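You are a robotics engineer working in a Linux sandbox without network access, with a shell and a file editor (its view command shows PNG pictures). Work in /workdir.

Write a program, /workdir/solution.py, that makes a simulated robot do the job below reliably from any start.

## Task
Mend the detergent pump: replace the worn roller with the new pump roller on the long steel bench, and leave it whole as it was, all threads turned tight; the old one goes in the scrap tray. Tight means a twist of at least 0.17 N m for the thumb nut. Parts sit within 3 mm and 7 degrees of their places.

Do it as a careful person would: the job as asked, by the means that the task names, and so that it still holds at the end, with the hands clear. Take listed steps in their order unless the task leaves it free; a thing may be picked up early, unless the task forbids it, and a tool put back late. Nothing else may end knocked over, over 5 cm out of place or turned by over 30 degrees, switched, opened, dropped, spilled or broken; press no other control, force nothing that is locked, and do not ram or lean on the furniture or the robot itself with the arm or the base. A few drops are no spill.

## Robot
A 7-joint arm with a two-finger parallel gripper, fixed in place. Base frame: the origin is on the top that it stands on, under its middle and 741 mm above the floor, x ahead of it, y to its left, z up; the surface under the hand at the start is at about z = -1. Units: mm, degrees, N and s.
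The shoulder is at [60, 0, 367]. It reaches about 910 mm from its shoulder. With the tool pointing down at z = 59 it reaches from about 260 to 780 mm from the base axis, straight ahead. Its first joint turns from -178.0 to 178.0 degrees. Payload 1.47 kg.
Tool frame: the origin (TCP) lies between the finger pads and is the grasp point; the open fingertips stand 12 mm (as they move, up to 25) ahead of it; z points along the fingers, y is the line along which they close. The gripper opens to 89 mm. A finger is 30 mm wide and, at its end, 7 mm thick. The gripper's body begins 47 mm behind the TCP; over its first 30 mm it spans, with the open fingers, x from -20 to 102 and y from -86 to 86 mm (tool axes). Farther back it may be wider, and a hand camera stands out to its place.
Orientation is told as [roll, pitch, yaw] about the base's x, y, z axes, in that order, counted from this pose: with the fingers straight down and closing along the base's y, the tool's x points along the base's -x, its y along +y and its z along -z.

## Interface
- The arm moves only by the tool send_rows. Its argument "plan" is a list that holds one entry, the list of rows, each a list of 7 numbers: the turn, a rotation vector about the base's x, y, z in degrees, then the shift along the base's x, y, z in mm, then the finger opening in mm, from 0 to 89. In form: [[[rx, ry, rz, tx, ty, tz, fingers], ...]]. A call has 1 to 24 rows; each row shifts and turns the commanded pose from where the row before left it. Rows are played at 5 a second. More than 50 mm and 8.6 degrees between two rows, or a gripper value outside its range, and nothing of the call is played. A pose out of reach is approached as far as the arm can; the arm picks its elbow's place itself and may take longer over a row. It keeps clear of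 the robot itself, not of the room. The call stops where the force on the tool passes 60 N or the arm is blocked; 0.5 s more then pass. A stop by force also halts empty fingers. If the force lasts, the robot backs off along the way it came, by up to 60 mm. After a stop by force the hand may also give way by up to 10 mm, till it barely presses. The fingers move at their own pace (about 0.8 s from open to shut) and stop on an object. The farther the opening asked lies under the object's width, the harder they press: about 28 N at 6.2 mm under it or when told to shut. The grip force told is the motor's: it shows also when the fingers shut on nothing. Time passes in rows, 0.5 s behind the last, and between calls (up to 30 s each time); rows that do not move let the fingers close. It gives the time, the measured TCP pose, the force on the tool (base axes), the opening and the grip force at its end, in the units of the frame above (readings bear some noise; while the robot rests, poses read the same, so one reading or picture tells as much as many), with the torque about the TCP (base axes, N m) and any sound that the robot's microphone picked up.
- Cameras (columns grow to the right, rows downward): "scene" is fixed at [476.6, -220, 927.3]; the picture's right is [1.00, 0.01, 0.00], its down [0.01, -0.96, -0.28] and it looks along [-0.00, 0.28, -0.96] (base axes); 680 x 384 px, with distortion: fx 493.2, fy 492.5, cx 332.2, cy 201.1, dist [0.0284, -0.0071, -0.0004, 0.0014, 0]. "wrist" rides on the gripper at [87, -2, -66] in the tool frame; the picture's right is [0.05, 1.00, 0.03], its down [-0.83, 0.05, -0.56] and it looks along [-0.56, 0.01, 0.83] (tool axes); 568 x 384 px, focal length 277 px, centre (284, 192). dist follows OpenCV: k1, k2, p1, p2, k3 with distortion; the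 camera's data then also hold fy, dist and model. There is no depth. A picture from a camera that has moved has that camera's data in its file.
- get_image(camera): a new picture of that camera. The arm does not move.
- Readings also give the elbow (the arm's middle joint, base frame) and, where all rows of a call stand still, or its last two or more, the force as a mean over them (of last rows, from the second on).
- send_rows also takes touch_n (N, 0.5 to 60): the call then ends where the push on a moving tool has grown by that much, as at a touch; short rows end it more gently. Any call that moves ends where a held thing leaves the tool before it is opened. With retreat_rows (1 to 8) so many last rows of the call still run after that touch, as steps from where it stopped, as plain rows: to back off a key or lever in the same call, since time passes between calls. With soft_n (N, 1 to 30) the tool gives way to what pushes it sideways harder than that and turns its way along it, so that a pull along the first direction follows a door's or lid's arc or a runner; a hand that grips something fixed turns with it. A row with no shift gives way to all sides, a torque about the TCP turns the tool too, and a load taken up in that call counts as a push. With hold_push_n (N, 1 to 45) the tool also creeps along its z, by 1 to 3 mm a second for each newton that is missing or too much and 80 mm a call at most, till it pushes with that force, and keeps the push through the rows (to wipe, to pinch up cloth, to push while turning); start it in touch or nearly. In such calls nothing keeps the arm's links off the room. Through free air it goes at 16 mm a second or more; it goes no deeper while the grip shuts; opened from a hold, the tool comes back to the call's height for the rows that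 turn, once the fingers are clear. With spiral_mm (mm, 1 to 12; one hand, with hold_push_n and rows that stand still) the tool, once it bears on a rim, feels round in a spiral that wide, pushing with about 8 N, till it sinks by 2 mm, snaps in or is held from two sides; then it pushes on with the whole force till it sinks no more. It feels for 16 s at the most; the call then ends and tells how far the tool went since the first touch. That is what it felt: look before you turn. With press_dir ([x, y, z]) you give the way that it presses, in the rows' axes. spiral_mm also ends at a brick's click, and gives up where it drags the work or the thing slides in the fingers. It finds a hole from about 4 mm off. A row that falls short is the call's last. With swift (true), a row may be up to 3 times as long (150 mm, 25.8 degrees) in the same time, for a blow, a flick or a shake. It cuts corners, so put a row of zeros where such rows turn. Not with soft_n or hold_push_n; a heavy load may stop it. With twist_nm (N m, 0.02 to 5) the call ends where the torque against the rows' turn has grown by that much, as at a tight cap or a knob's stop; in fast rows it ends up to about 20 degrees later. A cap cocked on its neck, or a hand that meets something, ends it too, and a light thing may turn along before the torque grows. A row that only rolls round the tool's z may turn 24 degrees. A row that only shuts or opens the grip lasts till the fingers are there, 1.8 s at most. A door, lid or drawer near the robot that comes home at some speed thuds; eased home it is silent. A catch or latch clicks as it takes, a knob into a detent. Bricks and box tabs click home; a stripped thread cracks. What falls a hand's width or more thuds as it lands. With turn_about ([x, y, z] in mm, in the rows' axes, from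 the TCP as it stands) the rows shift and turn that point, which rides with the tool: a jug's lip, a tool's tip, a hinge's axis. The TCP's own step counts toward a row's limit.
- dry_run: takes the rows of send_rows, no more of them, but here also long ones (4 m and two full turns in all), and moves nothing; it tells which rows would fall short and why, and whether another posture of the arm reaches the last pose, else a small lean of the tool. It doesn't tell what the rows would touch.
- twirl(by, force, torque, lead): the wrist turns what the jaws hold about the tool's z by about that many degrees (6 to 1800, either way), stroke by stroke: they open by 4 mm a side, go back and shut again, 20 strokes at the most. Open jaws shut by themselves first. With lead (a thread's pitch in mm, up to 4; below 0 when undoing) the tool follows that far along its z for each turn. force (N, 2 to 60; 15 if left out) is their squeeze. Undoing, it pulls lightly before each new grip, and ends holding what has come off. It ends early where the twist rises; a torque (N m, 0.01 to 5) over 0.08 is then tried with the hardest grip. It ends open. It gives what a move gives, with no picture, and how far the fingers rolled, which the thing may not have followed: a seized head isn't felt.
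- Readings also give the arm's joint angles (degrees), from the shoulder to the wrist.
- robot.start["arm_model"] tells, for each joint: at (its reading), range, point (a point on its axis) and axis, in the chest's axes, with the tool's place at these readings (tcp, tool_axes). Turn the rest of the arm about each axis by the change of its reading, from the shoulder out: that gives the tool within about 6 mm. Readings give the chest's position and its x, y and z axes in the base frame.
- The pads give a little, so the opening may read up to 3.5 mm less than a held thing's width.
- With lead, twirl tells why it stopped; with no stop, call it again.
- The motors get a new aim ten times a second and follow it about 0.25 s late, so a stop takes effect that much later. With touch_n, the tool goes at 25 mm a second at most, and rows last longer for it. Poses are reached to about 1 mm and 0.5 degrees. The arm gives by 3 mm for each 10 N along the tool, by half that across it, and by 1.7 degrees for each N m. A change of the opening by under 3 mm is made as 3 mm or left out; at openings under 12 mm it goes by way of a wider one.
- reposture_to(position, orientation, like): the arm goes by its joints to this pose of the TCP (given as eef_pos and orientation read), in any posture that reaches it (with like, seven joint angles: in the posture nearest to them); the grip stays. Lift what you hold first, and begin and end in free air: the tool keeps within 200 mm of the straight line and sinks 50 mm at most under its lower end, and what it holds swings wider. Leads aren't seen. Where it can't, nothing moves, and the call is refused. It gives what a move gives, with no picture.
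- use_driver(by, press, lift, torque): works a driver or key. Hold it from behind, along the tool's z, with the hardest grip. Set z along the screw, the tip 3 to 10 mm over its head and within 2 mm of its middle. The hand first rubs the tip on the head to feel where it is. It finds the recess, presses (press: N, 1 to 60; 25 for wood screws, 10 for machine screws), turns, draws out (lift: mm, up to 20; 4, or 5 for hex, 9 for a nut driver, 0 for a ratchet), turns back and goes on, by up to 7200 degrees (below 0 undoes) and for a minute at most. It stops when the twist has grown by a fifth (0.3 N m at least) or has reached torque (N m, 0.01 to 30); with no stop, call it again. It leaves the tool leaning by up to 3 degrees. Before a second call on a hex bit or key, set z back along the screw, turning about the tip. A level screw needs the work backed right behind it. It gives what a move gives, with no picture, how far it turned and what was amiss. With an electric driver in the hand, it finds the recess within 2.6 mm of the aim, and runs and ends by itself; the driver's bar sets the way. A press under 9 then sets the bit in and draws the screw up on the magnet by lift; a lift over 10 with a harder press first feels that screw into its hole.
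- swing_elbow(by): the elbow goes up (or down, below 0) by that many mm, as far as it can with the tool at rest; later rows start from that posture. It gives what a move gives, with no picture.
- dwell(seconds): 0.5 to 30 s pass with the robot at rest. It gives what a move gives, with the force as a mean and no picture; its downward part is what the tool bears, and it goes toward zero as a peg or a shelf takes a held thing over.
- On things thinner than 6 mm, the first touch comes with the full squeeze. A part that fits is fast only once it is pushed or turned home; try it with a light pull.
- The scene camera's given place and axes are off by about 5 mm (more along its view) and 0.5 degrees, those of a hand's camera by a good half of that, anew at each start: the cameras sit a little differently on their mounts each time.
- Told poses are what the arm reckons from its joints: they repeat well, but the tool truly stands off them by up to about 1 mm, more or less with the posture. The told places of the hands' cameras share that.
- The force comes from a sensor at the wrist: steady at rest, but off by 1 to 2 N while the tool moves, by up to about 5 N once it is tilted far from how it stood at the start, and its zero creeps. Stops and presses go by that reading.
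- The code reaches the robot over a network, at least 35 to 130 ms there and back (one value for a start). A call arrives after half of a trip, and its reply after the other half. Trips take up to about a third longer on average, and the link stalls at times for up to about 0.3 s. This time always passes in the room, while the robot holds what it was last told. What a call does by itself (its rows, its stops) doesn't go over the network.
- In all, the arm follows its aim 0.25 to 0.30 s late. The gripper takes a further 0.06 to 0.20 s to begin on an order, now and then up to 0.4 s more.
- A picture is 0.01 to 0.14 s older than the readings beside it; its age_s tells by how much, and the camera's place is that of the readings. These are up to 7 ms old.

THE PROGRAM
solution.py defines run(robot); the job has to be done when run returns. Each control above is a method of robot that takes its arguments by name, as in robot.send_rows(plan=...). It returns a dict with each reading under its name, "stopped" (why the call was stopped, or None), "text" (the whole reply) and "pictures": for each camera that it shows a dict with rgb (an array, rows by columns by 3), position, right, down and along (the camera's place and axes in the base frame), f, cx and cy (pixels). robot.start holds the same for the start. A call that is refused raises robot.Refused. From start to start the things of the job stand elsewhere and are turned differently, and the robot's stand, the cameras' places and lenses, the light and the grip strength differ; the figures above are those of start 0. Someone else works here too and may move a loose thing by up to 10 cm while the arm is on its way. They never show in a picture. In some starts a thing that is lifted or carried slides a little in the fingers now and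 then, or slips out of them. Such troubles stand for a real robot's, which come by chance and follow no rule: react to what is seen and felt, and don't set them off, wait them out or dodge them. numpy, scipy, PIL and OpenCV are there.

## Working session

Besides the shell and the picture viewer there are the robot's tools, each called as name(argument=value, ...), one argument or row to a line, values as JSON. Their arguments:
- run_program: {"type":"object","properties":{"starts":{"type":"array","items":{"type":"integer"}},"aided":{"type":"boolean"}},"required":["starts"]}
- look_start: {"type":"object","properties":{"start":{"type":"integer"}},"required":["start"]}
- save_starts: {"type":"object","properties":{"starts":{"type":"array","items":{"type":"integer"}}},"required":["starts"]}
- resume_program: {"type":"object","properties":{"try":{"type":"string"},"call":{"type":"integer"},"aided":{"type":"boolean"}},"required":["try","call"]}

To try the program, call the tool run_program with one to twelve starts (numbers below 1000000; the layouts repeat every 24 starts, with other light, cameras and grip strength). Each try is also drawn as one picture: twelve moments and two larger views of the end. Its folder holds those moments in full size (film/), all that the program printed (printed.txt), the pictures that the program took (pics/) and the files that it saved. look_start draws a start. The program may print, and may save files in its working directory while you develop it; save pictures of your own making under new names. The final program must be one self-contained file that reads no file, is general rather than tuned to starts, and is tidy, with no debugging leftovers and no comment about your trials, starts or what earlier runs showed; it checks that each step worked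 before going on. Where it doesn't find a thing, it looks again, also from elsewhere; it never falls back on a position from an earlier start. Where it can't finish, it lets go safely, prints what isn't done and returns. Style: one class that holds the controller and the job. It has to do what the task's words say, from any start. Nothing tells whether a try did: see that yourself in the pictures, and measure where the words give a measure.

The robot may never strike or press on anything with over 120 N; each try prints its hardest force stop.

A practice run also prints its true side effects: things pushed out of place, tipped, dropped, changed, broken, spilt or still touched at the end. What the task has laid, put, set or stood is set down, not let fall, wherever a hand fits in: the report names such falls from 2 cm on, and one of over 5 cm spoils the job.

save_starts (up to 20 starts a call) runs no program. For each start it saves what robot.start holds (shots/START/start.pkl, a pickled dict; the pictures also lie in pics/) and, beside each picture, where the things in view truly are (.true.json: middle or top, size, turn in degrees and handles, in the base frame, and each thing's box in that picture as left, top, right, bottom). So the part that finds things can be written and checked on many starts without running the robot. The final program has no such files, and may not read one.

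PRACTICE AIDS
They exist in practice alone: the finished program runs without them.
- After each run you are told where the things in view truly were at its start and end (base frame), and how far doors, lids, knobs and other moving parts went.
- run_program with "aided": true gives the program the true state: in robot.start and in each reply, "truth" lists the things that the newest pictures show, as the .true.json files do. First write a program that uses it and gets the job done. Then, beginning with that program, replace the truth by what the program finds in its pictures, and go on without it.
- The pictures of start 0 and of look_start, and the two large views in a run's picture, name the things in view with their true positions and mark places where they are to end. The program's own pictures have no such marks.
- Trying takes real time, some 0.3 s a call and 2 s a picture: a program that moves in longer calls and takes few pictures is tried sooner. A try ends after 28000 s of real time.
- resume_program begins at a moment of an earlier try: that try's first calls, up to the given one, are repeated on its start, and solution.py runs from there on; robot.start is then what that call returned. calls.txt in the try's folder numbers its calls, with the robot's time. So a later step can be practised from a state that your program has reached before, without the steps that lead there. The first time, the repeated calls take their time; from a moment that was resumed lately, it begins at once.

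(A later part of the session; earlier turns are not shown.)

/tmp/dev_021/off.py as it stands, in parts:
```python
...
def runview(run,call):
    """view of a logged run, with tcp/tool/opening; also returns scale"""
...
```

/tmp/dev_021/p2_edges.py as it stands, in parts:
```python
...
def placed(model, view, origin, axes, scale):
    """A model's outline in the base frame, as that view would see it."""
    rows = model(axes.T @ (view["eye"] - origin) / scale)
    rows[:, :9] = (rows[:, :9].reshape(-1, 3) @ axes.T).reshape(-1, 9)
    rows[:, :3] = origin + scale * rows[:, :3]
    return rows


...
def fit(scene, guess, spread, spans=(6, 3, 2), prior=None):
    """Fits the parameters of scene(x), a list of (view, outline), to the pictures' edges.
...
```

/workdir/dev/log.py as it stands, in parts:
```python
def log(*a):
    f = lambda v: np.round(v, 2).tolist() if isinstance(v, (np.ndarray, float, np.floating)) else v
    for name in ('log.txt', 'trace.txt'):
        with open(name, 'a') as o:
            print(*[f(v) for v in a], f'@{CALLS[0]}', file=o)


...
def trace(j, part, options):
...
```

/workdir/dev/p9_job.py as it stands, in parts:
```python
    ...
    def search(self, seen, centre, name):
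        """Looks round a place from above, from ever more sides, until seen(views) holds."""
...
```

```bash
cd /workdir && cat dev/p2_edges.py dev/p4_find.py dev/p5_map.py dev/off.py dev/tr.sh; ls runs | tail -20; grep -hE "DROP|AFTER|MISHAP|turn up" runs/024*/log.txt | cut -c1-220
```

```text
# ---------------------------------------------------------------- outlines and their fit
# An outline has a row for each edge point: place, tangent, outward direction, channel,
# polarity (1: the channel is higher inside, -1: lower, 0: either) and whether it shows.

def edge_rows(place, tangent, outward, channel, polarity, shows=True):
    rows = np.empty((len(place), 12))
    rows[:, 0:3], rows[:, 3:6], rows[:, 6:9] = place, tangent, outward
    rows[:, 9], rows[:, 10], rows[:, 11] = channel, polarity, shows
    return rows


def rim(centre, radius, channel, polarity, count=32):
    angle = np.arange(count) * 2 * np.pi / count
    c, s, zero = np.cos(angle), np.sin(angle), np.zeros(count)
    outward = np.stack([c, s, zero], 1)
    return edge_rows(centre + radius * outward, np.stack([-s, c, zero], 1), outward, channel, polarity)


def flanks(top, radius, height, eye, channel, polarity, count=6):
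    towards = (eye - top)[:2]
    spread = np.arccos(min(1.0, radius / max(np.hypot(*towards), 1e-6)))
    angle = np.repeat(np.arctan2(towards[1], towards[0]) + np.array([-spread, spread]), count)
    outward = np.stack([np.cos(angle), np.sin(angle), 0 * angle], 1)
    drop = np.tile(np.linspace(0.1, 0.9, count), 2)[:, None] * height * UP
    return edge_rows(top + radius * outward - drop, UP, outward, channel, polarity, spread > 1.1)


def drum(radius, height, bevel, eye, channel, polarity, foot=True):
    """A cylinder that hangs from the origin: its top rim, its flanks and the near side of its foot."""
    upper = rim(-bevel * UP, radius - bevel, channel, polarity)
    lower = rim((bevel - height) * UP, radius - bevel, channel, polarity)
    sight = unit(eye - upper[:, :3])
    facing = np.sum(sight * upper[:, 6:9], 1)
    grazing = bevel * unit(upper[:, 6:9] * sight[:, 2:] - np.outer(facing, UP))
    near = facing > 0.12
    upper[:, :3] += np.where(near[:, None], bevel * UP, grazing)
    upper[near, 9:11] = LIGHT, 1
    upper[:, 11] = near | (facing < 0.0)
    lower[:, :3] += grazing
    lower[:, 11] = near & foot
    return np.vstack([upper, lower, flanks(0 * UP, radius, height, eye, channel, polarity)])


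def slab(low, high, fillet, eye, channel, polarity, count=16):
    """The silhouette of a box with rounded edges, without its lower edges."""
    low, high = np.array(low, float) + fillet, np.array(high, float) - fillet
    rows = []
    for along in range(3):
        a, b = (along + 1) % 3, (along + 2) % 3
        for side_a, side_b in ((1, 1), (1, -1), (-1, 1), (-1, -1)):
            side = np.zeros(3)
            side[a], side[b] = side_a, side_b
            if side[2] < 0:
                continue
            place = np.tile(np.where(side > 0, high, low), (count if along < 2 else count // 3, 1))
            place[:, along] = np.linspace(low[along] + 1, high[along] - 1, len(place))
            sight = place[0] - eye
            outward = np.zeros(3)
            outward[a], outward[b] = -sight[b], sight[a]
            outward = unit(outward * np.sign(outward @ side))
            shows = outward[a] * side_a > 0 and outward[b] * side_b > 0
            rows.append(edge_rows(place + fillet * outward, np.eye(3)[along], outward, channel, polarity, shows))
    return np.vstack(rows)


def placed(model, view, origin, axes, scale):
    """A model's outline in the base frame, as that view would see it."""
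    rows = model(axes.T @ (view["eye"] - origin) / scale)
    rows[:, :9] = (rows[:, :9].reshape(-1, 3) @ axes.T).reshape(-1, 9)
    rows[:, :3] = origin + scale * rows[:, :3]
    return rows


def image_normals(view, rows):
    pixels = project(view, rows[:, :3])
    tangent = unit(project(view, rows[:, :3] + 0.1 * rows[:, 3:6]) - pixels)
    normal = tangent[:, ::-1] * [1, -1]
    outward = project(view, rows[:, :3] + 0.1 * rows[:, 6:9]) - pixels
    return pixels, normal * np.where(np.sum(normal * outward, 1) < 0, -1, 1)[:, None]


def edge_strength(view, rows, pixels, normal):
    """The step of each row's channel across the edge, and the step that counts as a clear one."""
    inner = sample(view["channels"], pixels - 0.8 * normal)
    outer = sample(view["channels"], pixels + 0.8 * normal)
    step = np.where(rows[:, 9] == BLUE, (inner - outer)[..., 1], (inner - outer)[..., 0])
    step = np.where(rows[:, 10] == 0, np.abs(step), step * rows[:, 10])
    return step, (2.5 + 0.02 * (inner + outer)[..., 0]) * np.where(rows[:, 9] == FAINT, 0.5, 1.0)


def match_edges(view, rows, span):
    """For each row the nearby edge in the picture (span in pixels), its normal and a weight."""
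    pixels, normal = image_normals(view, rows)
    offsets = np.arange(-span - 0.5, span + 0.6, 0.5)
    step, clear = edge_strength(view, rows, pixels + offsets[:, None, None] * normal, normal)
    peak = (step[1:-1] >= step[:-2]) & (step[1:-1] >= step[2:])
    merit = np.sqrt(np.maximum(step / clear, 0))[1:-1] * peak
    best = np.argmax(merit * np.exp(-0.5 * (offsets[1:-1, None] / (0.7 * span)) ** 2), 0)
    index = np.arange(len(rows))
    before, here, after = (step[best + k, index] for k in range(3))
    shift = np.clip(0.5 * (after - before) / np.maximum(2 * here - before - after, 1e-6), -1, 1)
    found = pixels + (offsets[best + 1] + 0.5 * shift)[:, None] * normal
    visible = (rows[:, 11] > 0) & in_sight(view, pixels)
    weight = np.clip(merit[best, index] ** 2 - 0.5, 0, 1) * visible * in_sight(view, found)
    return found, normal, weight, visible


def fit(scene, guess, spread, spans=(6, 3, 2), prior=None):
    """Fits the parameters of scene(x), a list of (view, outline), to the pictures' edges.

    Returns them, and for each outline the share of its visible points that lie on an edge.
    """
    x = np.array(guess, float)
    prior = x.copy() if prior is None else np.asarray(prior, float)
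    spread = np.asarray(spread, float)

    def misses(at):
        pixels = np.vstack([project(view, rows[:, :3]) for view, rows in scene(at)])
        return np.sum((pixels - found) * normal, 1)

    for span in spans:
        matches = [match_edges(view, rows, span) for view, rows in scene(x)]
        found, normal, weight, visible = (np.concatenate(part) for part in zip(*matches))
        miss = misses(x)
        slope = np.stack([(misses(x + 1e-3 * step) - miss) / 1e-3 for step in np.diag(spread)], 1)
        change = np.zeros(len(x))
        for tolerance in np.geomspace(0.6 * span, 0.2 * span, 8):
            trust = weight / (1 + ((miss + slope @ change) / tolerance) ** 2) ** 2
            change = -np.linalg.solve(slope.T @ (trust[:, None] * slope) + np.eye(len(x)),
                                      slope.T @ (trust * miss) + (x - prior) / spread)
        x += change * spread
    cuts = np.cumsum([len(match[2]) for match in matches])[:-1]
    good = np.split(weight * (np.abs(misses(x)) < 1.0), cuts)
    return x, [g.sum() / max(v.sum(), 12) for g, v in zip(good, np.split(visible, cuts))]


def agreed(shares):
    """The share that two views at least, and half of them, bear out."""
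    return sorted(shares)[-min(len(shares), max(2, len(shares) // 2))]

# ---------------------------------------------------------------- finding things by colour

def colour_maps(view):
    """How much of each colour a pixel has (0 to 1), with the colour cast taken out."""
    log = np.log(view["rgb"] + 5.0)
    light = log.mean(2)
    plain = (light > np.percentile(light, 35)) & (np.ptp(log, axis=2) < 0.45)
    log -= np.median(log[plain] if plain.sum() > 500 else log.reshape(-1, 3), axis=0)
    r, g, b = np.moveaxis(log, 2, 0)
    around = cv2.medianBlur(view["channels"][..., LIGHT].astype(np.uint8), 41)
    return {
        "blue": ramp(b - r, 0.35, 0.65),
        "red": ramp(r - g, 0.55, 0.8) * ramp((g - b) - 0.45 * (r - g), 0.15, 0.0),
        "orange": ramp(r - b, 0.45, 0.8) * ramp(r - g, 0.3, 0.45) * ramp((g - b) - 0.3 * (r - g), -0.1, 0.05),
        "brown": ramp(g, -0.4, -0.7) * ramp(r - b, 0.2, 0.35) * ramp(g - b, 0.05, 0.15) * ramp(r - g, 0.7, 0.5),
        "white": ramp(light - np.log(around + 5.0), 0.0, 0.3) * ramp(np.ptp(log, axis=2), 0.35, 0.2),
        "black": ramp(log.max(2), -0.4, -0.8) * ramp(np.ptp(log, axis=2), 0.6, 0.35),
    }


def pump_candidates(view, centre, half):
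    """Rough places of the pump in a picture from afar: (score, origin, yaw), the best first."""
    colours, step = colour_maps(view), 5.0

    def layer(name, z):
        return sample(colours[name], project(view, ground_grid(centre, half, step, z)))

    grid = ground_grid(centre, half, step, BENCH_GUESS)
    top = layer("blue", BENCH_GUESS + BASE_HIGH[2])
    around = np.minimum(top, layer("blue", BENCH_GUESS))
    black = cv2.dilate(cv2.blur(layer("black", BENCH_GUESS + NUT_TOP - 6), (3, 3)), np.ones((2, 2)))
    tray = cv2.dilate(cv2.blur(layer("red", BENCH_GUESS + 15), (13, 13)), np.ones((41, 41)))
    cells = ground_grid((0, 0), 170, step, 0)
    yaws, scores = np.arange(0, 360, 7.5), []
    for yaw in yaws:
        x, y, _ = np.moveaxis(cells @ rz(yaw), 2, 0)
        beyond = np.maximum(np.abs(x) - BASE_HIGH[0], np.maximum(y - BASE_HIGH[1], BASE_LOW[1] - y))
        knobs = np.hypot(np.minimum(np.abs(x), np.abs(np.abs(x) - STUD_X)), y) < 6
        terms = ((top, (beyond < -2) & (np.hypot(x, y) > 46), 1.0), (top, np.hypot(x, y) < 30, -0.3),
                 (around, (beyond > 4) & (beyond < 22), -1.0), (black, knobs, 0.5),
                 (tray, np.hypot(x - 155, y) < 12, 0.25))
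        scores.append(sum(cv2.filter2D(image, -1, (gain * mask / mask.sum()).astype(np.float32))
                          for image, mask, gain in terms))
    best, turn = np.max(scores, 0), np.argmax(scores, 0)
    best[np.hypot(grid[..., 0], grid[..., 1]) > 800] = 0
    peaks = np.argwhere((best == ndimage.maximum_filter(best, 25)) & (best > 0.6))
    return sorted(((best[i, j], grid[i, j], yaws[turn[i, j]]) for i, j in peaks), key=lambda c: -c[0])



def seen_colour(views, colour, grid):
    """How much of that colour the views agree to see at each point of a level grid."""
    layers = []
    for view in views:
        pixels = project(view, grid)
        layers.append(np.ma.array(sample(colour_maps(view)[colour], pixels), mask=~in_sight(view, pixels)))
    return np.ma.median(np.ma.stack(layers), axis=0).filled(0).astype(np.float32)


def colour_spots(views, colour, centre, half, radius):
    """Places at the level of centre where a patch of that colour and size shows, the clearest first."""
    step = radius / 6
    grid = ground_grid(centre, half, step, centre[2])
    distance = np.linalg.norm(ground_grid((0, 0), 2 * radius, step, 0), axis=2) / radius
    inside, outside = distance < 1, (distance > 1.4) & (distance < 2)
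    score = cv2.filter2D(seen_colour(views, colour, grid), -1, inside / inside.sum() - outside / outside.sum())
    peaks = np.argwhere((score == ndimage.maximum_filter(score, 13)) & (score > 0.12))
    return [grid[i, j] for i, j in sorted(peaks, key=lambda peak: -score[tuple(peak)])]


# ---------------------------------------------------------------- what stands on the bench

def edge_field(view):
    """For each pixel the doubled compass direction that its edge would have if it were level."""
    log = cv2.GaussianBlur(np.log(view["rgb"] + 20), (0, 0), 0.8)
    gx, gy = cv2.Sobel(log, -1, 1, 0, scale=1 / 8), cv2.Sobel(log, -1, 0, 1, scale=1 / 8)
    strongest = np.hypot(gx, gy).argmax(2)[..., None]
    gx, gy = (np.take_along_axis(g, strongest, 2)[..., 0] for g in (gx, gy))
    x, y = np.moveaxis((np.dstack(np.indices(gx.shape)[::-1]) - view["centre"]) / view["focal"], 2, 0)
    normal = np.dstack([gx, gy, -gx * x - gy * y]) @ view["axes"]
    angle = 2 * np.arctan2(normal[..., 1], normal[..., 0])
    grain = np.percentile(np.hypot(gx, gy), 30)
    weight = ramp(np.hypot(gx, gy), 2 * grain, 3 * grain + 0.008)
    field = cv2.GaussianBlur(np.dstack([weight * np.cos(angle), weight * np.sin(angle)]), (0, 0), 0.8)
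    seen = cv2.dilate(view["hidden"], np.ones((15, 15))) == 0
    return (np.dstack([field, np.ones(seen.shape)]) * seen[..., None]).astype(np.float32)


def grid_to_picture(view, grid, height):
    lens = np.eye(3)
    lens[:2] = np.column_stack([np.diag(view["focal"]), view["centre"]])
    corner = grid[0, 0] + height * UP - view["eye"]
    return lens @ view["axes"] @ np.column_stack([grid[0, 1] - grid[0, 0], grid[1, 0] - grid[0, 0], corner])


def relief(views, grid):
    """Above each cell of the bench the highest edge on which the views agree; BARE for none."""
    def gathered(images, warps):
        return sum(cv2.warpPerspective(image, warp, grid.shape[:2], flags=cv2.INTER_LINEAR | cv2.WARP_INVERSE_MAP)
                   for image, warp in zip(images, warps))

    fields = [edge_field(view) for view in views]
    best = [np.zeros(field.shape[:2], np.float32) for field in fields]
    layers = []
    for level in np.arange(0.0, 295.0, 5.0):
        warps = [grid_to_picture(view, grid, level) for view in views]
        along, across, count = np.moveaxis(gathered(fields, warps), 2, 0)
        agreement = np.hypot(along, across) / (count + 1.5)
        layers.append((level, warps, agreement, count))
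        for image, warp in zip(best, warps):
            np.maximum(image, cv2.warpPerspective(agreement, warp, image.shape[::-1]), out=image)
    best = [cv2.dilate(image, np.ones((3, 3))) * field[..., 2] for image, field in zip(best, fields)]
    heights = np.full(grid.shape[:2], BARE)
    for level, warps, agreement, count in layers:
        hit = (agreement > 0.48) & (count > 3.5) & (agreement * count > 0.86 * gathered(best, warps))
        labels = ndimage.label(hit, np.ones((3, 3)))[0]
        heights[hit & (np.bincount(labels.ravel())[labels] >= 4)] = level
    for level in (45, 130):
        labels = ndimage.label(ndimage.binary_dilation(heights > level, iterations=2))[0] * (heights > level)
        heights[(labels > 0) & (np.bincount(labels.ravel())[labels] < 25)] = BARE
    return heights
import sys,glob,json,re,ast,time
from PIL import Image
exec(''.join(open(f).read() for f in sorted(glob.glob('/workdir/dev/p[0-5]*_*.py'))))
def finger_mask(v,p,a,o): return hide(v,p+finger_blocks(o)@a.T)['hidden']
def load(f):
    d=json.load(open(f.replace('.png','.json'))); d['rgb']=np.array(Image.open(f).convert('RGB')); return d
def getview(f,fix,opening=89):
    d=load(f); v=make_view(d,np.array(fix))
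    # tool pose guessed from the camera (upright tool)
    z=re.sub(r'\d+_wrist','000_wrist',f); s=load(z if glob.glob(z) else '/workdir/start0/pics/000_wrist.png')
    A0=np.array([s['right'],s['down'],s['along']]); A=np.array([d['right'],d['down'],d['along']])
    axes=A.T@A0@FINGERS_DOWN
    pos=np.array(d['position'])-axes@np.array([87,-1,-66.])
    v['hidden']=finger_mask(v,pos,axes,opening); v['tcp']=pos; v['tool']=axes
    return v
def logline(run,key):
    l=[l for l in open(run+'/log.txt') if l.startswith(key+' ')][-1]
    return [ast.literal_eval(t) for t in re.findall(r'\[[^\]]*\]|-?[\d.]+',l[len(key):])]
def overlay(v,outlines,sc=4,size=130,centre=None,mask=False):
    rows=np.vstack(outlines); rows=rows[rows[:,11]>0]; p=project(v,rows[:,:3])
    c=np.round((p.min(0)+p.max(0))/2 if centre is None else centre).astype(int)
    img=v['rgb'].copy()
    if mask: img[...,2]+=(v['hidden']>0)*50
    im=cv2.getRectSubPix(np.clip(255*(img/255)**0.7,0,255).astype(np.uint8),(size+1,size+1),(float(c[0]),float(c[1])))
    im=cv2.resize(im,None,fx=sc,fy=sc,interpolation=cv2.INTER_CUBIC)
    f,n,w,vis=match_edges(v,rows,2); ok=(np.abs(np.sum((p-f)*n,1))<1)&(w>0.5)
    for q,o,s in zip((p-c+size/2+0.5)*sc,ok,vis):
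        if s: cv2.circle(im,(int(q[0]),int(q[1])),1,(0,255,0) if o else (255,0,255),-1)
    return im
def sheet(tiles,cols,out='/workdir/dev/a.png',size=None):
    size=size or tiles[0].shape[0]
    tiles=[cv2.resize(t,(size,size),interpolation=cv2.INTER_AREA) for t in tiles]
    tiles+= [np.zeros_like(tiles[0])]*(-len(tiles)%cols)
    Image.fromarray(np.vstack([np.hstack(tiles[i:i+cols]) for i in range(0,len(tiles),cols)])).save(out)
def picfile(run,call):
    calls=[int(l.split()[0]) for l in open(f'/workdir/runs/{run}/calls.txt') if 'image' in l]
    fs=[f for f in sorted(glob.glob(f'/workdir/runs/{run}/pics/*.png'),key=lambda f:int(f.split('/')[-1].split('_')[0])) if '/000_' not in f]
    return fs[calls.index(call)]
def runview(run,call):
    """view of a logged run, with tcp/tool/opening; also returns scale"""
    sh,o,yaw,sc,fix=logline('/workdir/runs/'+run,'closed')[:5]
    l=[l for l in open(f'/workdir/runs/{run}/trace.txt') if l.startswith(f'{call} pic')][0]
    pos,ori,op=[ast.literal_eval(t) for t in re.findall(r'\[[^\]]*\]|-?[\d.]+',l.split('pic')[1])]
    v=make_view(load(picfile(run,call)),np.array(fix)); v['tcp']=np.array(pos); v['tool']=Rot.from_euler('xyz',ori,degrees=True).as_matrix()@FINGERS_DOWN
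    v['hidden']=finger_mask(v,v['tcp'],v['tool'],op); v['scale']=sc; v['origin']=np.array(o); v['yaw']=yaw; v['opening']=op
    return v
# tr.sh run from to
awk -v a=$2 -v b=$3 '($1+0)>=a && ($1+0)<=b' /workdir/runs/$1/trace.txt | sed "s/, / /g; s/{'touch_n': /T/; s/{'twist_nm': /W/; s/}//; s/stopped in row/ST/; s/: the force on the tool changed.*/ touch/; s/\.0\b//g" | cut -c1-190
019_start6
019_start8
019_start9
020_start19
021_start26
021_start27
021_start29
021_start30
021_start31
021_start32
021_start34
021_start35
021_start36
021_start37
021_start38
021_start39
022_start36
023_start36
024_start36
024_start4
DROP thumb nut [] @128
turn up 300.0 55.0 -25.0 [-7.94, 0.0, 25.29] 0.89 [-1.34, 1.43, 0.0] -0.0 @140
MISHAP locate a move was stopped in row 2: the held thing left the tool; the commanded pose is now the measured one [343.1, 260.9, 120.3] 0.0 @147
MISHAP locate the thumb nut was not found [562.7, 293.9, 334.7] 9.9 @178
MISHAP locate the thumb nut was not found [562.7, 293.8, 334.9] 9.9 @205
MISHAP locate the thumb nut was not found [563.0, 293.0, 334.4] 9.9 @232
AFTER the thumb nut was not found toppled [((-61, 0, 105), 0, 0)] @234
DROP new roller [((0, 23, 58), 0, 0), ((78, -147, 11), 0, -101)] @256
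AFTER None bench [((78, -147, 11), 0, -101)] @266
DROP new roller [((0, 23, 58), 0, 0), ((62, -196, 9), 90, -146)] @287
turn up 139.53 -25.0 55.0 [1.01, 0.0, 22.03] 0.67 [0.52, -0.68, 0.0] -2.03 @306
AFTER None bench [((7, -126, 11), 180, -176)] @334
DROP new roller [((0, 23, 58), 0, 0), ((26, -108, 9), 90, 27)] @355
turn up -52.28 0 0 [0.0, 0.0, 19.87] 0.71 [-1.42, 1.39, 0.0] 3.87 @373
turn up 36.8 -25.0 55.0 [1.01, 0.0, 22.03] 0.47 [-0.57, 1.48, 0.0] -1.22 @398
turn up 37.76 0 0 [0.0, 0.0, 19.87] 0.64 [-0.73, 1.1, 0.0] -3.14 @409
turn up 32.74 -25.0 55.0 [1.01, 0.0, 22.03] 0.42 [0.39, 1.8, -0.0] -1.05 @434
turn up 31.6 0 0 [0.0, 0.0, 19.87] 0.66 [-0.32, 0.65, 0.0] 1.52 @445
MISHAP locate the new roller could not be stood up [516.6, 170.9, 67.7] 29.9 @459
turn up 32.48 -25.0 55.0 [1.01, 0.0, 22.03] 0.43 [0.07, 1.73, -0.0] -0.78 @477
turn up 38.31 0 0 [0.0, 0.0, 19.87] 0.68 [-0.3, 0.53, 0.0] -2.66 @488
turn up 30.08 -25.0 55.0 [1.01, 0.0, 22.03] 0.44 [0.15, 1.75, -0.0] -3.11 @513
turn up 36.57 0 0 [0.0, 0.0, 19.87] 0.71 [-0.68, -0.1, 0.0] -0.78 @527
turn up 29.53 -25.0 55.0 [1.01, 0.0, 22.03] 0.42 [0.1, 1.83, 0.0] -2.83 @552
MISHAP locate the new roller could not be stood up [524.3, 175.7, 63.4] 46.0 @552
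turn up 36.9 0 0 [0.0, 0.0, 19.87] 0.69 [-0.0, 1.33, 0.0] -3.12 @567
turn up 37.01 -25.0 55.0 [1.01, 0.0, 22.03] 0.49 [0.39, 2.05, -0.0] -4.18 @592
turn up 28.97 0 0 [0.0, 0.0, 19.87] 0.57 [-0.61, 0.63, 0.0] 4.08 @603
turn up 38.55 -25.0 55.0 [1.01, 0.0, 22.03] 0.5 [0.83, 1.75, -0.0] -5.25 @628
turn up 36.74 0 0 [0.0, 0.0, 19.87] 0.64 [-0.59, 1.09, 0.0] -3.81 @639
MISHAP locate the new roller could not be stood up [516.7, 170.9, 67.5] 29.9 @653
turn up 37.7 -25.0 55.0 [1.01, 0.0, 22.03] 0.49 [0.97, 1.54, 0.0] -3.11 @668
turn up 29.47 0 0 [0.0, 0.0, 19.87] 0.59 [-0.19, 0.81, 0.0] 3.6 @679
turn up 37.14 -25.0 55.0 [1.01, 0.0, 22.03] 0.45 [0.6, 1.9, -0.0] -3.69 @704
turn up 37.56 0 0 [0.0, 0.0, 19.87] 0.7 [-0.47, 1.53, -0.0] -6.78 @716
turn up 29.92 -25.0 55.0 [1.01, 0.0, 22.03] 0.44 [-0.72, 0.58, 0.0] 5.98 @741
MISHAP locate the new roller could not be stood up [524.5, 174.4, 63.4] 46.3 @741
AFTER the new roller could not be stood up toppled [((-26, -141, 8), 90, 111), ((0, 23, 58), 0, 0)] @743
DROP thumb nut [((-115, 54, 10), 58, 10), ((-58, 0, 97), 0, 1)] @131
turn up -43.82 -25.0 55.0 [0.0, 0.0, 19.74] 0.72 [-0.96, 0.71, -0.0] 15.56 @144
MISHAP locate something is in the way [22.5, 366.6, 60.4] 34.3 @146
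turn up -44.31 0 0 [0.0, 0.0, 19.74] 0.62 [-0.02, 0.34, -0.0] -1.54 @162
turn up -8.87 -25.0 55.0 [0.0, 0.0, 19.74] 0.56 [-2.73, 0.27, 0.0] -17.38 @191
MISHAP locate a move was stopped in row 4: the force on the tool passed its limit at 86 N (the readings are from after the s [200.1, 368.1, 138.7] 34.3 @207
MISHAP locate a move was stopped in row 8: the force on the tool passed its limit at 104 N (the readings are from after the  [213.5, 369.8, 148.4] 50.4 @223
turn up 92.0 0 0 [0.0, 0.0, 19.74] 0.88 [0.38, -0.31, 0.0] -0.8 @238
turn up 101.71 0 0 [0.0, 0.0, 19.74] 0.89 [0.11, 0.1, 0.0] -1.4 @264
turn up 101.08 0 0 [0.0, 0.0, 19.74] 0.83 [0.23, 0.01, 0.0] -2.58 @289
turn up 102.4 0 0 [0.0, 0.0, 19.74] 0.89 [0.04, 0.15, 0.0] -2.68 @314
turn up 102.17 0 0 [0.0, 0.0, 19.74] 0.86 [-0.0, 0.18, 0.0] -1.59 @339
MISHAP locate the thumb nut could not be stood up [28.6, 356.3, 71.1] 34.3 @353
AFTER the thumb nut could not be stood up toppled [((-127, 38, 9), 90, 117), ((-58, 0, 97), 0, 1)] @355
DROP new roller [((0, 22, 54), 0, 1), ((106, -128, 7), 90, 162)] @378
turn up 138.57 -25.0 55.0 [1.01, 0.0, 22.03] 0.51 [0.0, -0.1, 0.0] 6.99 @390
MISHAP locate a move was stopped in row 1: the held thing left the tool; the commanded pose is now the measured one [254.3, 526.6, 77.4] 0.0 @399
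AFTER None bench [((76, -219, 9), 0, -117)] @415
DROP new roller [((67, -147, 7), 90, -32)] @436
turn up 138.98 -25.0 55.0 [1.01, 0.0, 22.03] 0.57 [0.1, 0.71, 0.0] -4.61 @448
MISHAP locate a move was stopped in row 2: the held thing left the tool; the commanded pose is now the measured one [254.8, 496.6, 69.3] 0.0 @454
turn up 308.96 55.0 -25.0 [-5.36, 0.0, 23.62] 0.81 [-0.93, 0.85, 0.0] 4.39 @471
AFTER None bench [((43, -137, 9), 0, 82)] @498
DROP new roller [((98, -184, 9), 180, -91)] @519
AFTER None bench [((98, -184, 9), 180, -91)] @528
DROP new roller [((0, 22, 54), 0, 1), ((73, -183, 7), 90, -25)] @549
turn up 139.29 -25.0 55.0 [1.01, 0.0, 22.03] 0.39 [0.08, 0.8, 0.0] 2.14 @562
turn up 320.39 55.0 -25.0 [-5.36, 0.0, 23.62] 0.89 [-0.37, 0.26, -0.0] -1.27 @573
turn up 85.47 -25.0 55.0 [1.01, 0.0, 22.03] 0.61 [0.01, 0.24, 0.0] 1.14 @600
AFTER None bench [((100, -112, 9), 0, -71)] @628
```

```bash
cd /workdir && for f in $(grep -lE "MISHAP.*(left the tool|no longer held)" runs/0{11,12,17,18,19,21}*/log.txt); do echo $f; grep -E -B3 -A2 "MISHAP.*(left the tool|no longer held)" $f | cut -c1-200; grep "^closed" $f | tail -1 | cut -c1-80; done; cat runs/021_start26/printed.txt | head
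```

```text
runs/012_start9/log.txt
over cover 0.85 [-0.03, -0.31, 0.0] 0.31 @291
grip cover 0.82 [-0.33, 0.0, 11.6] free [0.53, -0.25, 0.09] 0.29 -0.22 @298
     bound 0.82 [0.5, -0.25] -0.2 @298
MISHAP cover the arm did not get where it should (stopped in row 4: the held thing left the tool; the commanded pose is now the measured one) [257.5, 560.9, 206.3] 0.0 @300
truth [('pump cover', [254.0, 565.0, 34.0], 0)] @303
see cover 0.78 [254.07, 565.48, 69.19] 71.89 @309
closed 0.89 [113.09, 641.65, -1.03] 56.5 1.0357 [-1.3, 1.74, 0.48, 0.0, 0.25, 0.
runs/018_start17/log.txt
over cover 0.85 [-0.28, -0.56, 0.0] 0.43 @303
  true hold pump cover [-0.43, -0.65, 46.2] tilt 0 lean 0 turn [0] @310
grip cover [0.22, -0.0, 11.2, 0.06] 0.84 [0.18, -0.1, 0.0, -0.0, 0.32] 0.84 [0.12, -0.08, -0.02, -0.35, 0.34] @310
MISHAP refit the arm did not get where it should (stopped in row 4: the held thing left the tool; the commanded pose is now [309.7, 352.4, 208.1] 0.0 @312
truth [('pump cover', (323.0, 357.0, 32.0), 0)] @317
see cover 0.82 [322.81, 357.6, 67.24] 24.34 @324
closed 0.87 [247.0, 496.96, -1.79] 55.57 1.018 [-3.33, 3.03, -5.66, 0.2, 0.0, 0.
runs/019_start4/log.txt
  true hold thumb nut [0.43, 0.32, 23.3] tilt 0 lean 0 turn [163] @159
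grip thumb nut [0.0, -0.0, 12.25, 0.0] 0.82 [-0.06, -0.11, 0.0, -0.0, -0.0] 0.82 [-0.47, -0.06, 0.35, -0.64, -0.0] @159
pose room 35.0 [-143.64, -134.49, 18.72] -70.0 -0.0 @159
MISHAP set_aside the arm did not get where it should (stopped in row 14: the held thing left the tool; the commanded pose is no [189.7, 291.3, 184.8] 0.0 @162
truth [('thumb nut', (22.0, 364.0, 2.0), 0), ('thumb nut', (168.0, 291.0, 5.0), 90)] @167
see thumb nut 0.0 [-61.28, 287.21, 12.91] -142.85 @174
closed 0.86 [101.62, 468.18, -5.81] 73.49 0.9601 [1.21, 1.41, 3.75, 0.25, 0.29, 
```

```bash
cd /workdir && grep -nE "^see |seen" runs/024_start36/log.txt | head -12 | cut -c1-150; grep -nE "^see thumb|seen thumb" runs/024_start4/log.txt | head -30 | cut -c1-150; cat > /tmp/t_up.py <<'EOF'
exec(open('/workdir/dev/off.py').read())
def f(run,call,top):
    v=runview(run,call); out=[]
    for ol in (nut_outline,upturned_nut_outline):
        x,(s,)=fit(lambda x:[(v,placed(ol,v,np.append(x,top[2]),np.eye(3),v['scale']))],top[:2],[5,5],(9,5,3,2))
        out.append((round(s,2),np.round(x-top[:2],1).tolist()))
    return out
l=[l for l in open('/workdir/runs/024_start36/log.txt') if l.startswith('seen thumb')][0]
print(f('024_start36',140,np.array(ast.literal_eval(re.search(r'\[.*\]',l).group(0)))))
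for r in sorted(glob.glob('/workdir/runs/021*'))[:8]:
    for l in open(r+'/log.txt'):
        if l.startswith('over thumb'):
            c=int(l.split('@')[1]); run=r.split('/')[-1]
            try: v=runview(run,c)
            except Exception as e: print(run,c,'x'); continue
            top=v['tcp']+v['tool']@[0,0,12]; top[2]=v['origin'][2]+19.5*v['scale']
            print(run,l[:20],f(run,c,top))
EOF
python3 /tmp/t_up.py
```

```text
15:see new roller 0.0 [478.97, 189.82, 14.8] [np.float64(0.96), np.float64(0.49)] @61
16:seen new roller bench [479.07, 189.6, 14.8] 0.0 @61
36:see thumb nut 0.0 [355.11, 247.37, 11.2] [np.float64(0.74), np.float64(0.61), np.float64(0.81)] @136
37:seen thumb nut toppled [352.54, 245.43, 11.2] -0.0 @136
48:see thumb nut 0.0 [539.98, 510.57, 11.2] [np.float64(0.0), np.float64(0.0), np.float64(0.0)] @161
49:see thumb nut 0.0 [416.98, 485.97, 11.2] [np.float64(0.0), np.float64(0.0), np.float64(0.0)] @161
50:see thumb nut 0.0 [599.43, 494.17, 11.2] [np.float64(0.0), np.float64(0.0), np.float64(0.0)] @161
51:see thumb nut 0.0 [447.73, 514.67, 11.2] [np.float64(0.0), np.float64(0.0), np.float64(0.0)] @161
52:see thumb nut 0.0 [587.13, 360.92, 11.2] [np.float64(0.01), np.float64(0.16), np.float64(0.09)] @161
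53:see thumb nut 0.0 [599.43, 317.87, 11.2] [np.float64(0.0), np.float64(0.02), np.float64(0.07)] @161
54:see thumb nut 0.0 [646.58, 510.57, 11.2] [np.float64(0.0), np.float64(0.0), np.float64(0.0)] @161
55:see thumb nut 0.0 [388.28, 295.32, 11.2] [np.float64(0.25), np.float64(0.38), np.float64(0.17)] @161
32:see thumb nut 0.0 [17.1, 374.52, 13.07] [np.float64(0.49), np.float64(0.7), np.float64(0.37)] @139
33:see thumb nut 0.0 [-157.15, 161.32, 13.07] [np.float64(0.0), np.float64(0.0), np.float64(0.0)] @139
34:see thumb nut 0.0 [-64.9, 290.47, 13.07] [np.float64(0.16), np.float64(0.44), np.float64(0.21)] @139
35:see thumb nut 0.0 [115.5, 559.02, 13.07] [np.float64(0.0), np.float64(0.0), np.float64(0.0)] @139
36:see thumb nut 0.0 [-212.5, 224.87, 13.07] [np.float64(0.0), np.float64(0.0), np.float64(0.0)] @139
37:see thumb nut 0.0 [-189.95, 245.37, 13.07] [np.float64(0.0), np.float64(0.0), np.float64(0.0)] @139
38:see thumb nut 0.0 [150.35, 169.52, 13.07] [np.float64(0.13), np.float64(0.14), np.float64(0.12)] @139
39:see thumb nut 0.0 [234.4, 403.22, 13.07] [np.float64(0.2), np.float64(0.32), np.float64(0.16)] @139
40:see thumb nut 0.0 [-224.8, 265.87, 13.07] [np.float64(0.0), np.float64(0.0), np.float64(0.0)] @139
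41:see thumb nut 0.0 [-243.25, 269.97, 13.07] [np.float64(0.0), np.float64(0.0), np.float64(0.0)] @139
42:see thumb nut 43.0 [99.1, 413.47, 54.28] [np.float64(0.13), np.float64(0.27), np.float64(0.21)] @139
43:see thumb nut 43.0 [99.1, 540.57, 54.28] [np.float64(0.0), np.float64(0.0), np.float64(0.0)] @139
44:seen thumb nut toppled [17.45, 372.69, 6.16] -43.82 @139
52:see thumb nut 0.0 [16.25, 373.54, 13.07] [np.float64(0.49), np.float64(0.68), np.float64(0.45)] @157
53:see thumb nut 0.0 [-158.0, 160.34, 13.07] [np.float64(0.0), np.float64(0.0), np.float64(0.0)] @157
54:see thumb nut 0.0 [-63.7, 289.49, 13.07] [np.float64(0.29), np.float64(0.38), np.float64(0.22)] @157
55:see thumb nut 0.0 [116.7, 558.04, 13.07] [np.float64(0.0), np.float64(0.0), np.float64(0.0)] @157
56:see thumb nut 0.0 [-188.75, 246.44, 13.07] [np.float64(0.0), np.float64(0.0), np.float64(0.0)] @157
57:see thumb nut 0.0 [-209.25, 221.84, 13.07] [np.float64(0.0), np.float64(0.0), np.float64(0.0)] @157
58:see thumb nut 0.0 [-225.65, 264.89, 13.07] [np.float64(0.0), np.float64(0.0), np.float64(0.0)] @157
59:see thumb nut 0.0 [149.5, 168.54, 13.07] [np.float64(0.14), np.float64(0.14), np.float64(0.09)] @157
60:see thumb nut 0.0 [-141.6, 113.19, 13.07] [np.float64(0.0), np.float64(0.0), np.float64(0.0)] @157
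61:see thumb nut 0.0 [231.5, 402.24, 13.07] [np.float64(0.07), np.float64(0.24), np.float64(0.19)] @157
62:see thumb nut 43.0 [98.25, 412.49, 54.28] [np.float64(0.15), np.float64(0.27), np.float64(0.25)] @157
63:see thumb nut 43.0 [98.25, 539.59, 54.28] [np.float64(0.0), np.float64(0.0), np.float64(0.0)] @157
64:seen thumb nut toppled [17.57, 372.47, 6.16] -44.31 @157
72:see thumb nut 0.0 [23.95, 318.61, 13.07] [np.float64(0.48), np.float64(0.58), np.float64(0.29)] @184
73:see thumb nut 0.0 [-158.5, 164.86, 13.07] [np.float64(0.0), np.float64(0.0), np.float64(0.0)] @184
74:see thumb nut 0.0 [-191.3, 246.86, 13.07] [np.float64(0.0), np.float64(0.0), np.float64(0.0)] @184
75:see thumb nut 0.0 [-62.15, 291.96, 13.07] [np.float64(0.36), np.float64(0.41), np.float64(0.28)] @184
[(np.float64(0.64), [-1.4, 2.6]), (np.float64(0.9), [-1.4, 1.4])]
021_start26 over thumb nut 1.0 [ [(np.float64(1.0), [-0.6, 1.4]), (np.float64(0.39), [-0.7, 1.5])]
021_start26 over thumb nut 0.82  [(np.float64(0.82), [1.5, -1.0]), (np.float64(0.41), [1.4, -0.9])]
021_start27 over thumb nut 0.97  [(np.float64(0.97), [-0.7, 0.0]), (np.float64(0.33), [-0.8, -0.1])]
021_start27 over thumb nut 0.97  [(np.float64(0.99), [-1.1, -1.1]), (np.float64(0.28), [-1.4, -1.3])]
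021_start29 over thumb nut 1.0 [ [(np.float64(1.0), [0.4, 0.6]), (np.float64(0.33), [0.3, 0.8])]
021_start29 over thumb nut 0.78  [(np.float64(0.77), [0.4, -3.5]), (np.float64(0.19), [0.5, 0.5])]
021_start30 over thumb nut 1.0 [ [(np.float64(1.0), [-0.7, 0.6]), (np.float64(0.29), [-0.9, 0.8])]
021_start30 over thumb nut 1.0 [ [(np.float64(1.0), [0.5, 0.7]), (np.float64(0.3), [0.5, 0.9])]
021_start31 over thumb nut 1.0 [ [(np.float64(1.0), [-0.6, 0.2]), (np.float64(0.32), [-0.5, 0.2])]
021_start31 over thumb nut 0.84  [(np.float64(0.85), [-0.2, 0.2]), (np.float64(0.27), [2.0, 3.7])]
021_start32 over thumb nut 0.96  [(np.float64(0.96), [0.0, 0.6]), (np.float64(0.37), [-0.1, 0.8])]
021_start32 over thumb nut 0.97  [(np.float64(0.94), [0.2, 1.1]), (np.float64(0.39), [0.2, 1.2])]
021_start34 over thumb nut 1.0 [ [(np.float64(1.0), [-0.1, 0.2]), (np.float64(0.3), [-0.2, -0.0])]
021_start34 over thumb nut 0.92  [(np.float64(1.0), [-1.1, 0.5]), (np.float64(0.34), [-1.2, 0.3])]
021_start35 over thumb nut 0.84  [(np.float64(0.84), [1.3, 0.1]), (np.float64(0.3), [1.5, 0.0])]
021_start35 over thumb nut 1.0 [ [(np.float64(1.0), [-0.3, -0.4]), (np.float64(0.35), [-0.5, -0.6])]
```

```bash
cd /workdir && python3 - <<'EOF'
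import glob,re,ast
import numpy as np
for r in sorted(glob.glob('runs/021*')+glob.glob('runs/019*')+glob.glob('runs/024*')):
    J=np.array([ast.literal_eval(m.group(1)) for l in open(r+'/trace.txt') for m in [re.search(r' j (\[[^\]]*\])',l)] if m])
    if len(J): print(r,len(J),'j3',J[0,2],J[:,2].min(),J[:,2].max(),J[-1,2],'j5',J[:,4].min(),J[:,4].max())
EOF
grep -h REPOST runs/024*/log.txt | head -8 | cut -c1-120; grep -h "pose room" runs/021*/log.txt runs/019*/log.txt | awk '{print $3}' | sort -n | head -20 | tr '\n' ' '
```

```text
runs/024_start36 573 j3 7 -50 101 -5 j5 -66 50
runs/024_start4 503 j3 9 -48 72 15 j5 -119 127
REPOSTURE -46.3 [25.6, -19.4, -4.4, 135.3, -1.6, 64.1, -157.9] @2
REPOSTURE 25.1 [36.1, 7.2, 7.2, 96.3, -0.8, 76.4, -90.4] @36
REPOSTURE -30.7 [37.6, -10.2, 0.5, 126.6, 0.1, 63.3, 53.9] @120
REPOSTURE 28.4 [36.1, -9.7, 2.1, 125.9, 0.4, 64.2, 66.8] @130
REPOSTURE 40.3 [73.4, 6.4, -5.7, 117.9, -40.2, 94.8, 138.8] @154
REPOSTURE -25.9 [21.7, 30.8, -0.7, 73.6, 0.0, 75.7, -0.1] @158
REPOSTURE -23.8 [16.2, 21.8, -5.0, 87.2, 1.6, 71.1, 120.0] @168
REPOSTURE 23.5 [28.6, 44.2, 2.4, 51.6, -1.7, 84.3, -40.8] @175
-5.27 -5.27 -5.27 -5.18 -5.18 -5.0 -5.0 -5.0 -5.0 -5.0 -5.0 -5.0 -5.0 -5.0 -5.0 -3.81 -3.81 -3.81 -3.76 -3.76 
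```

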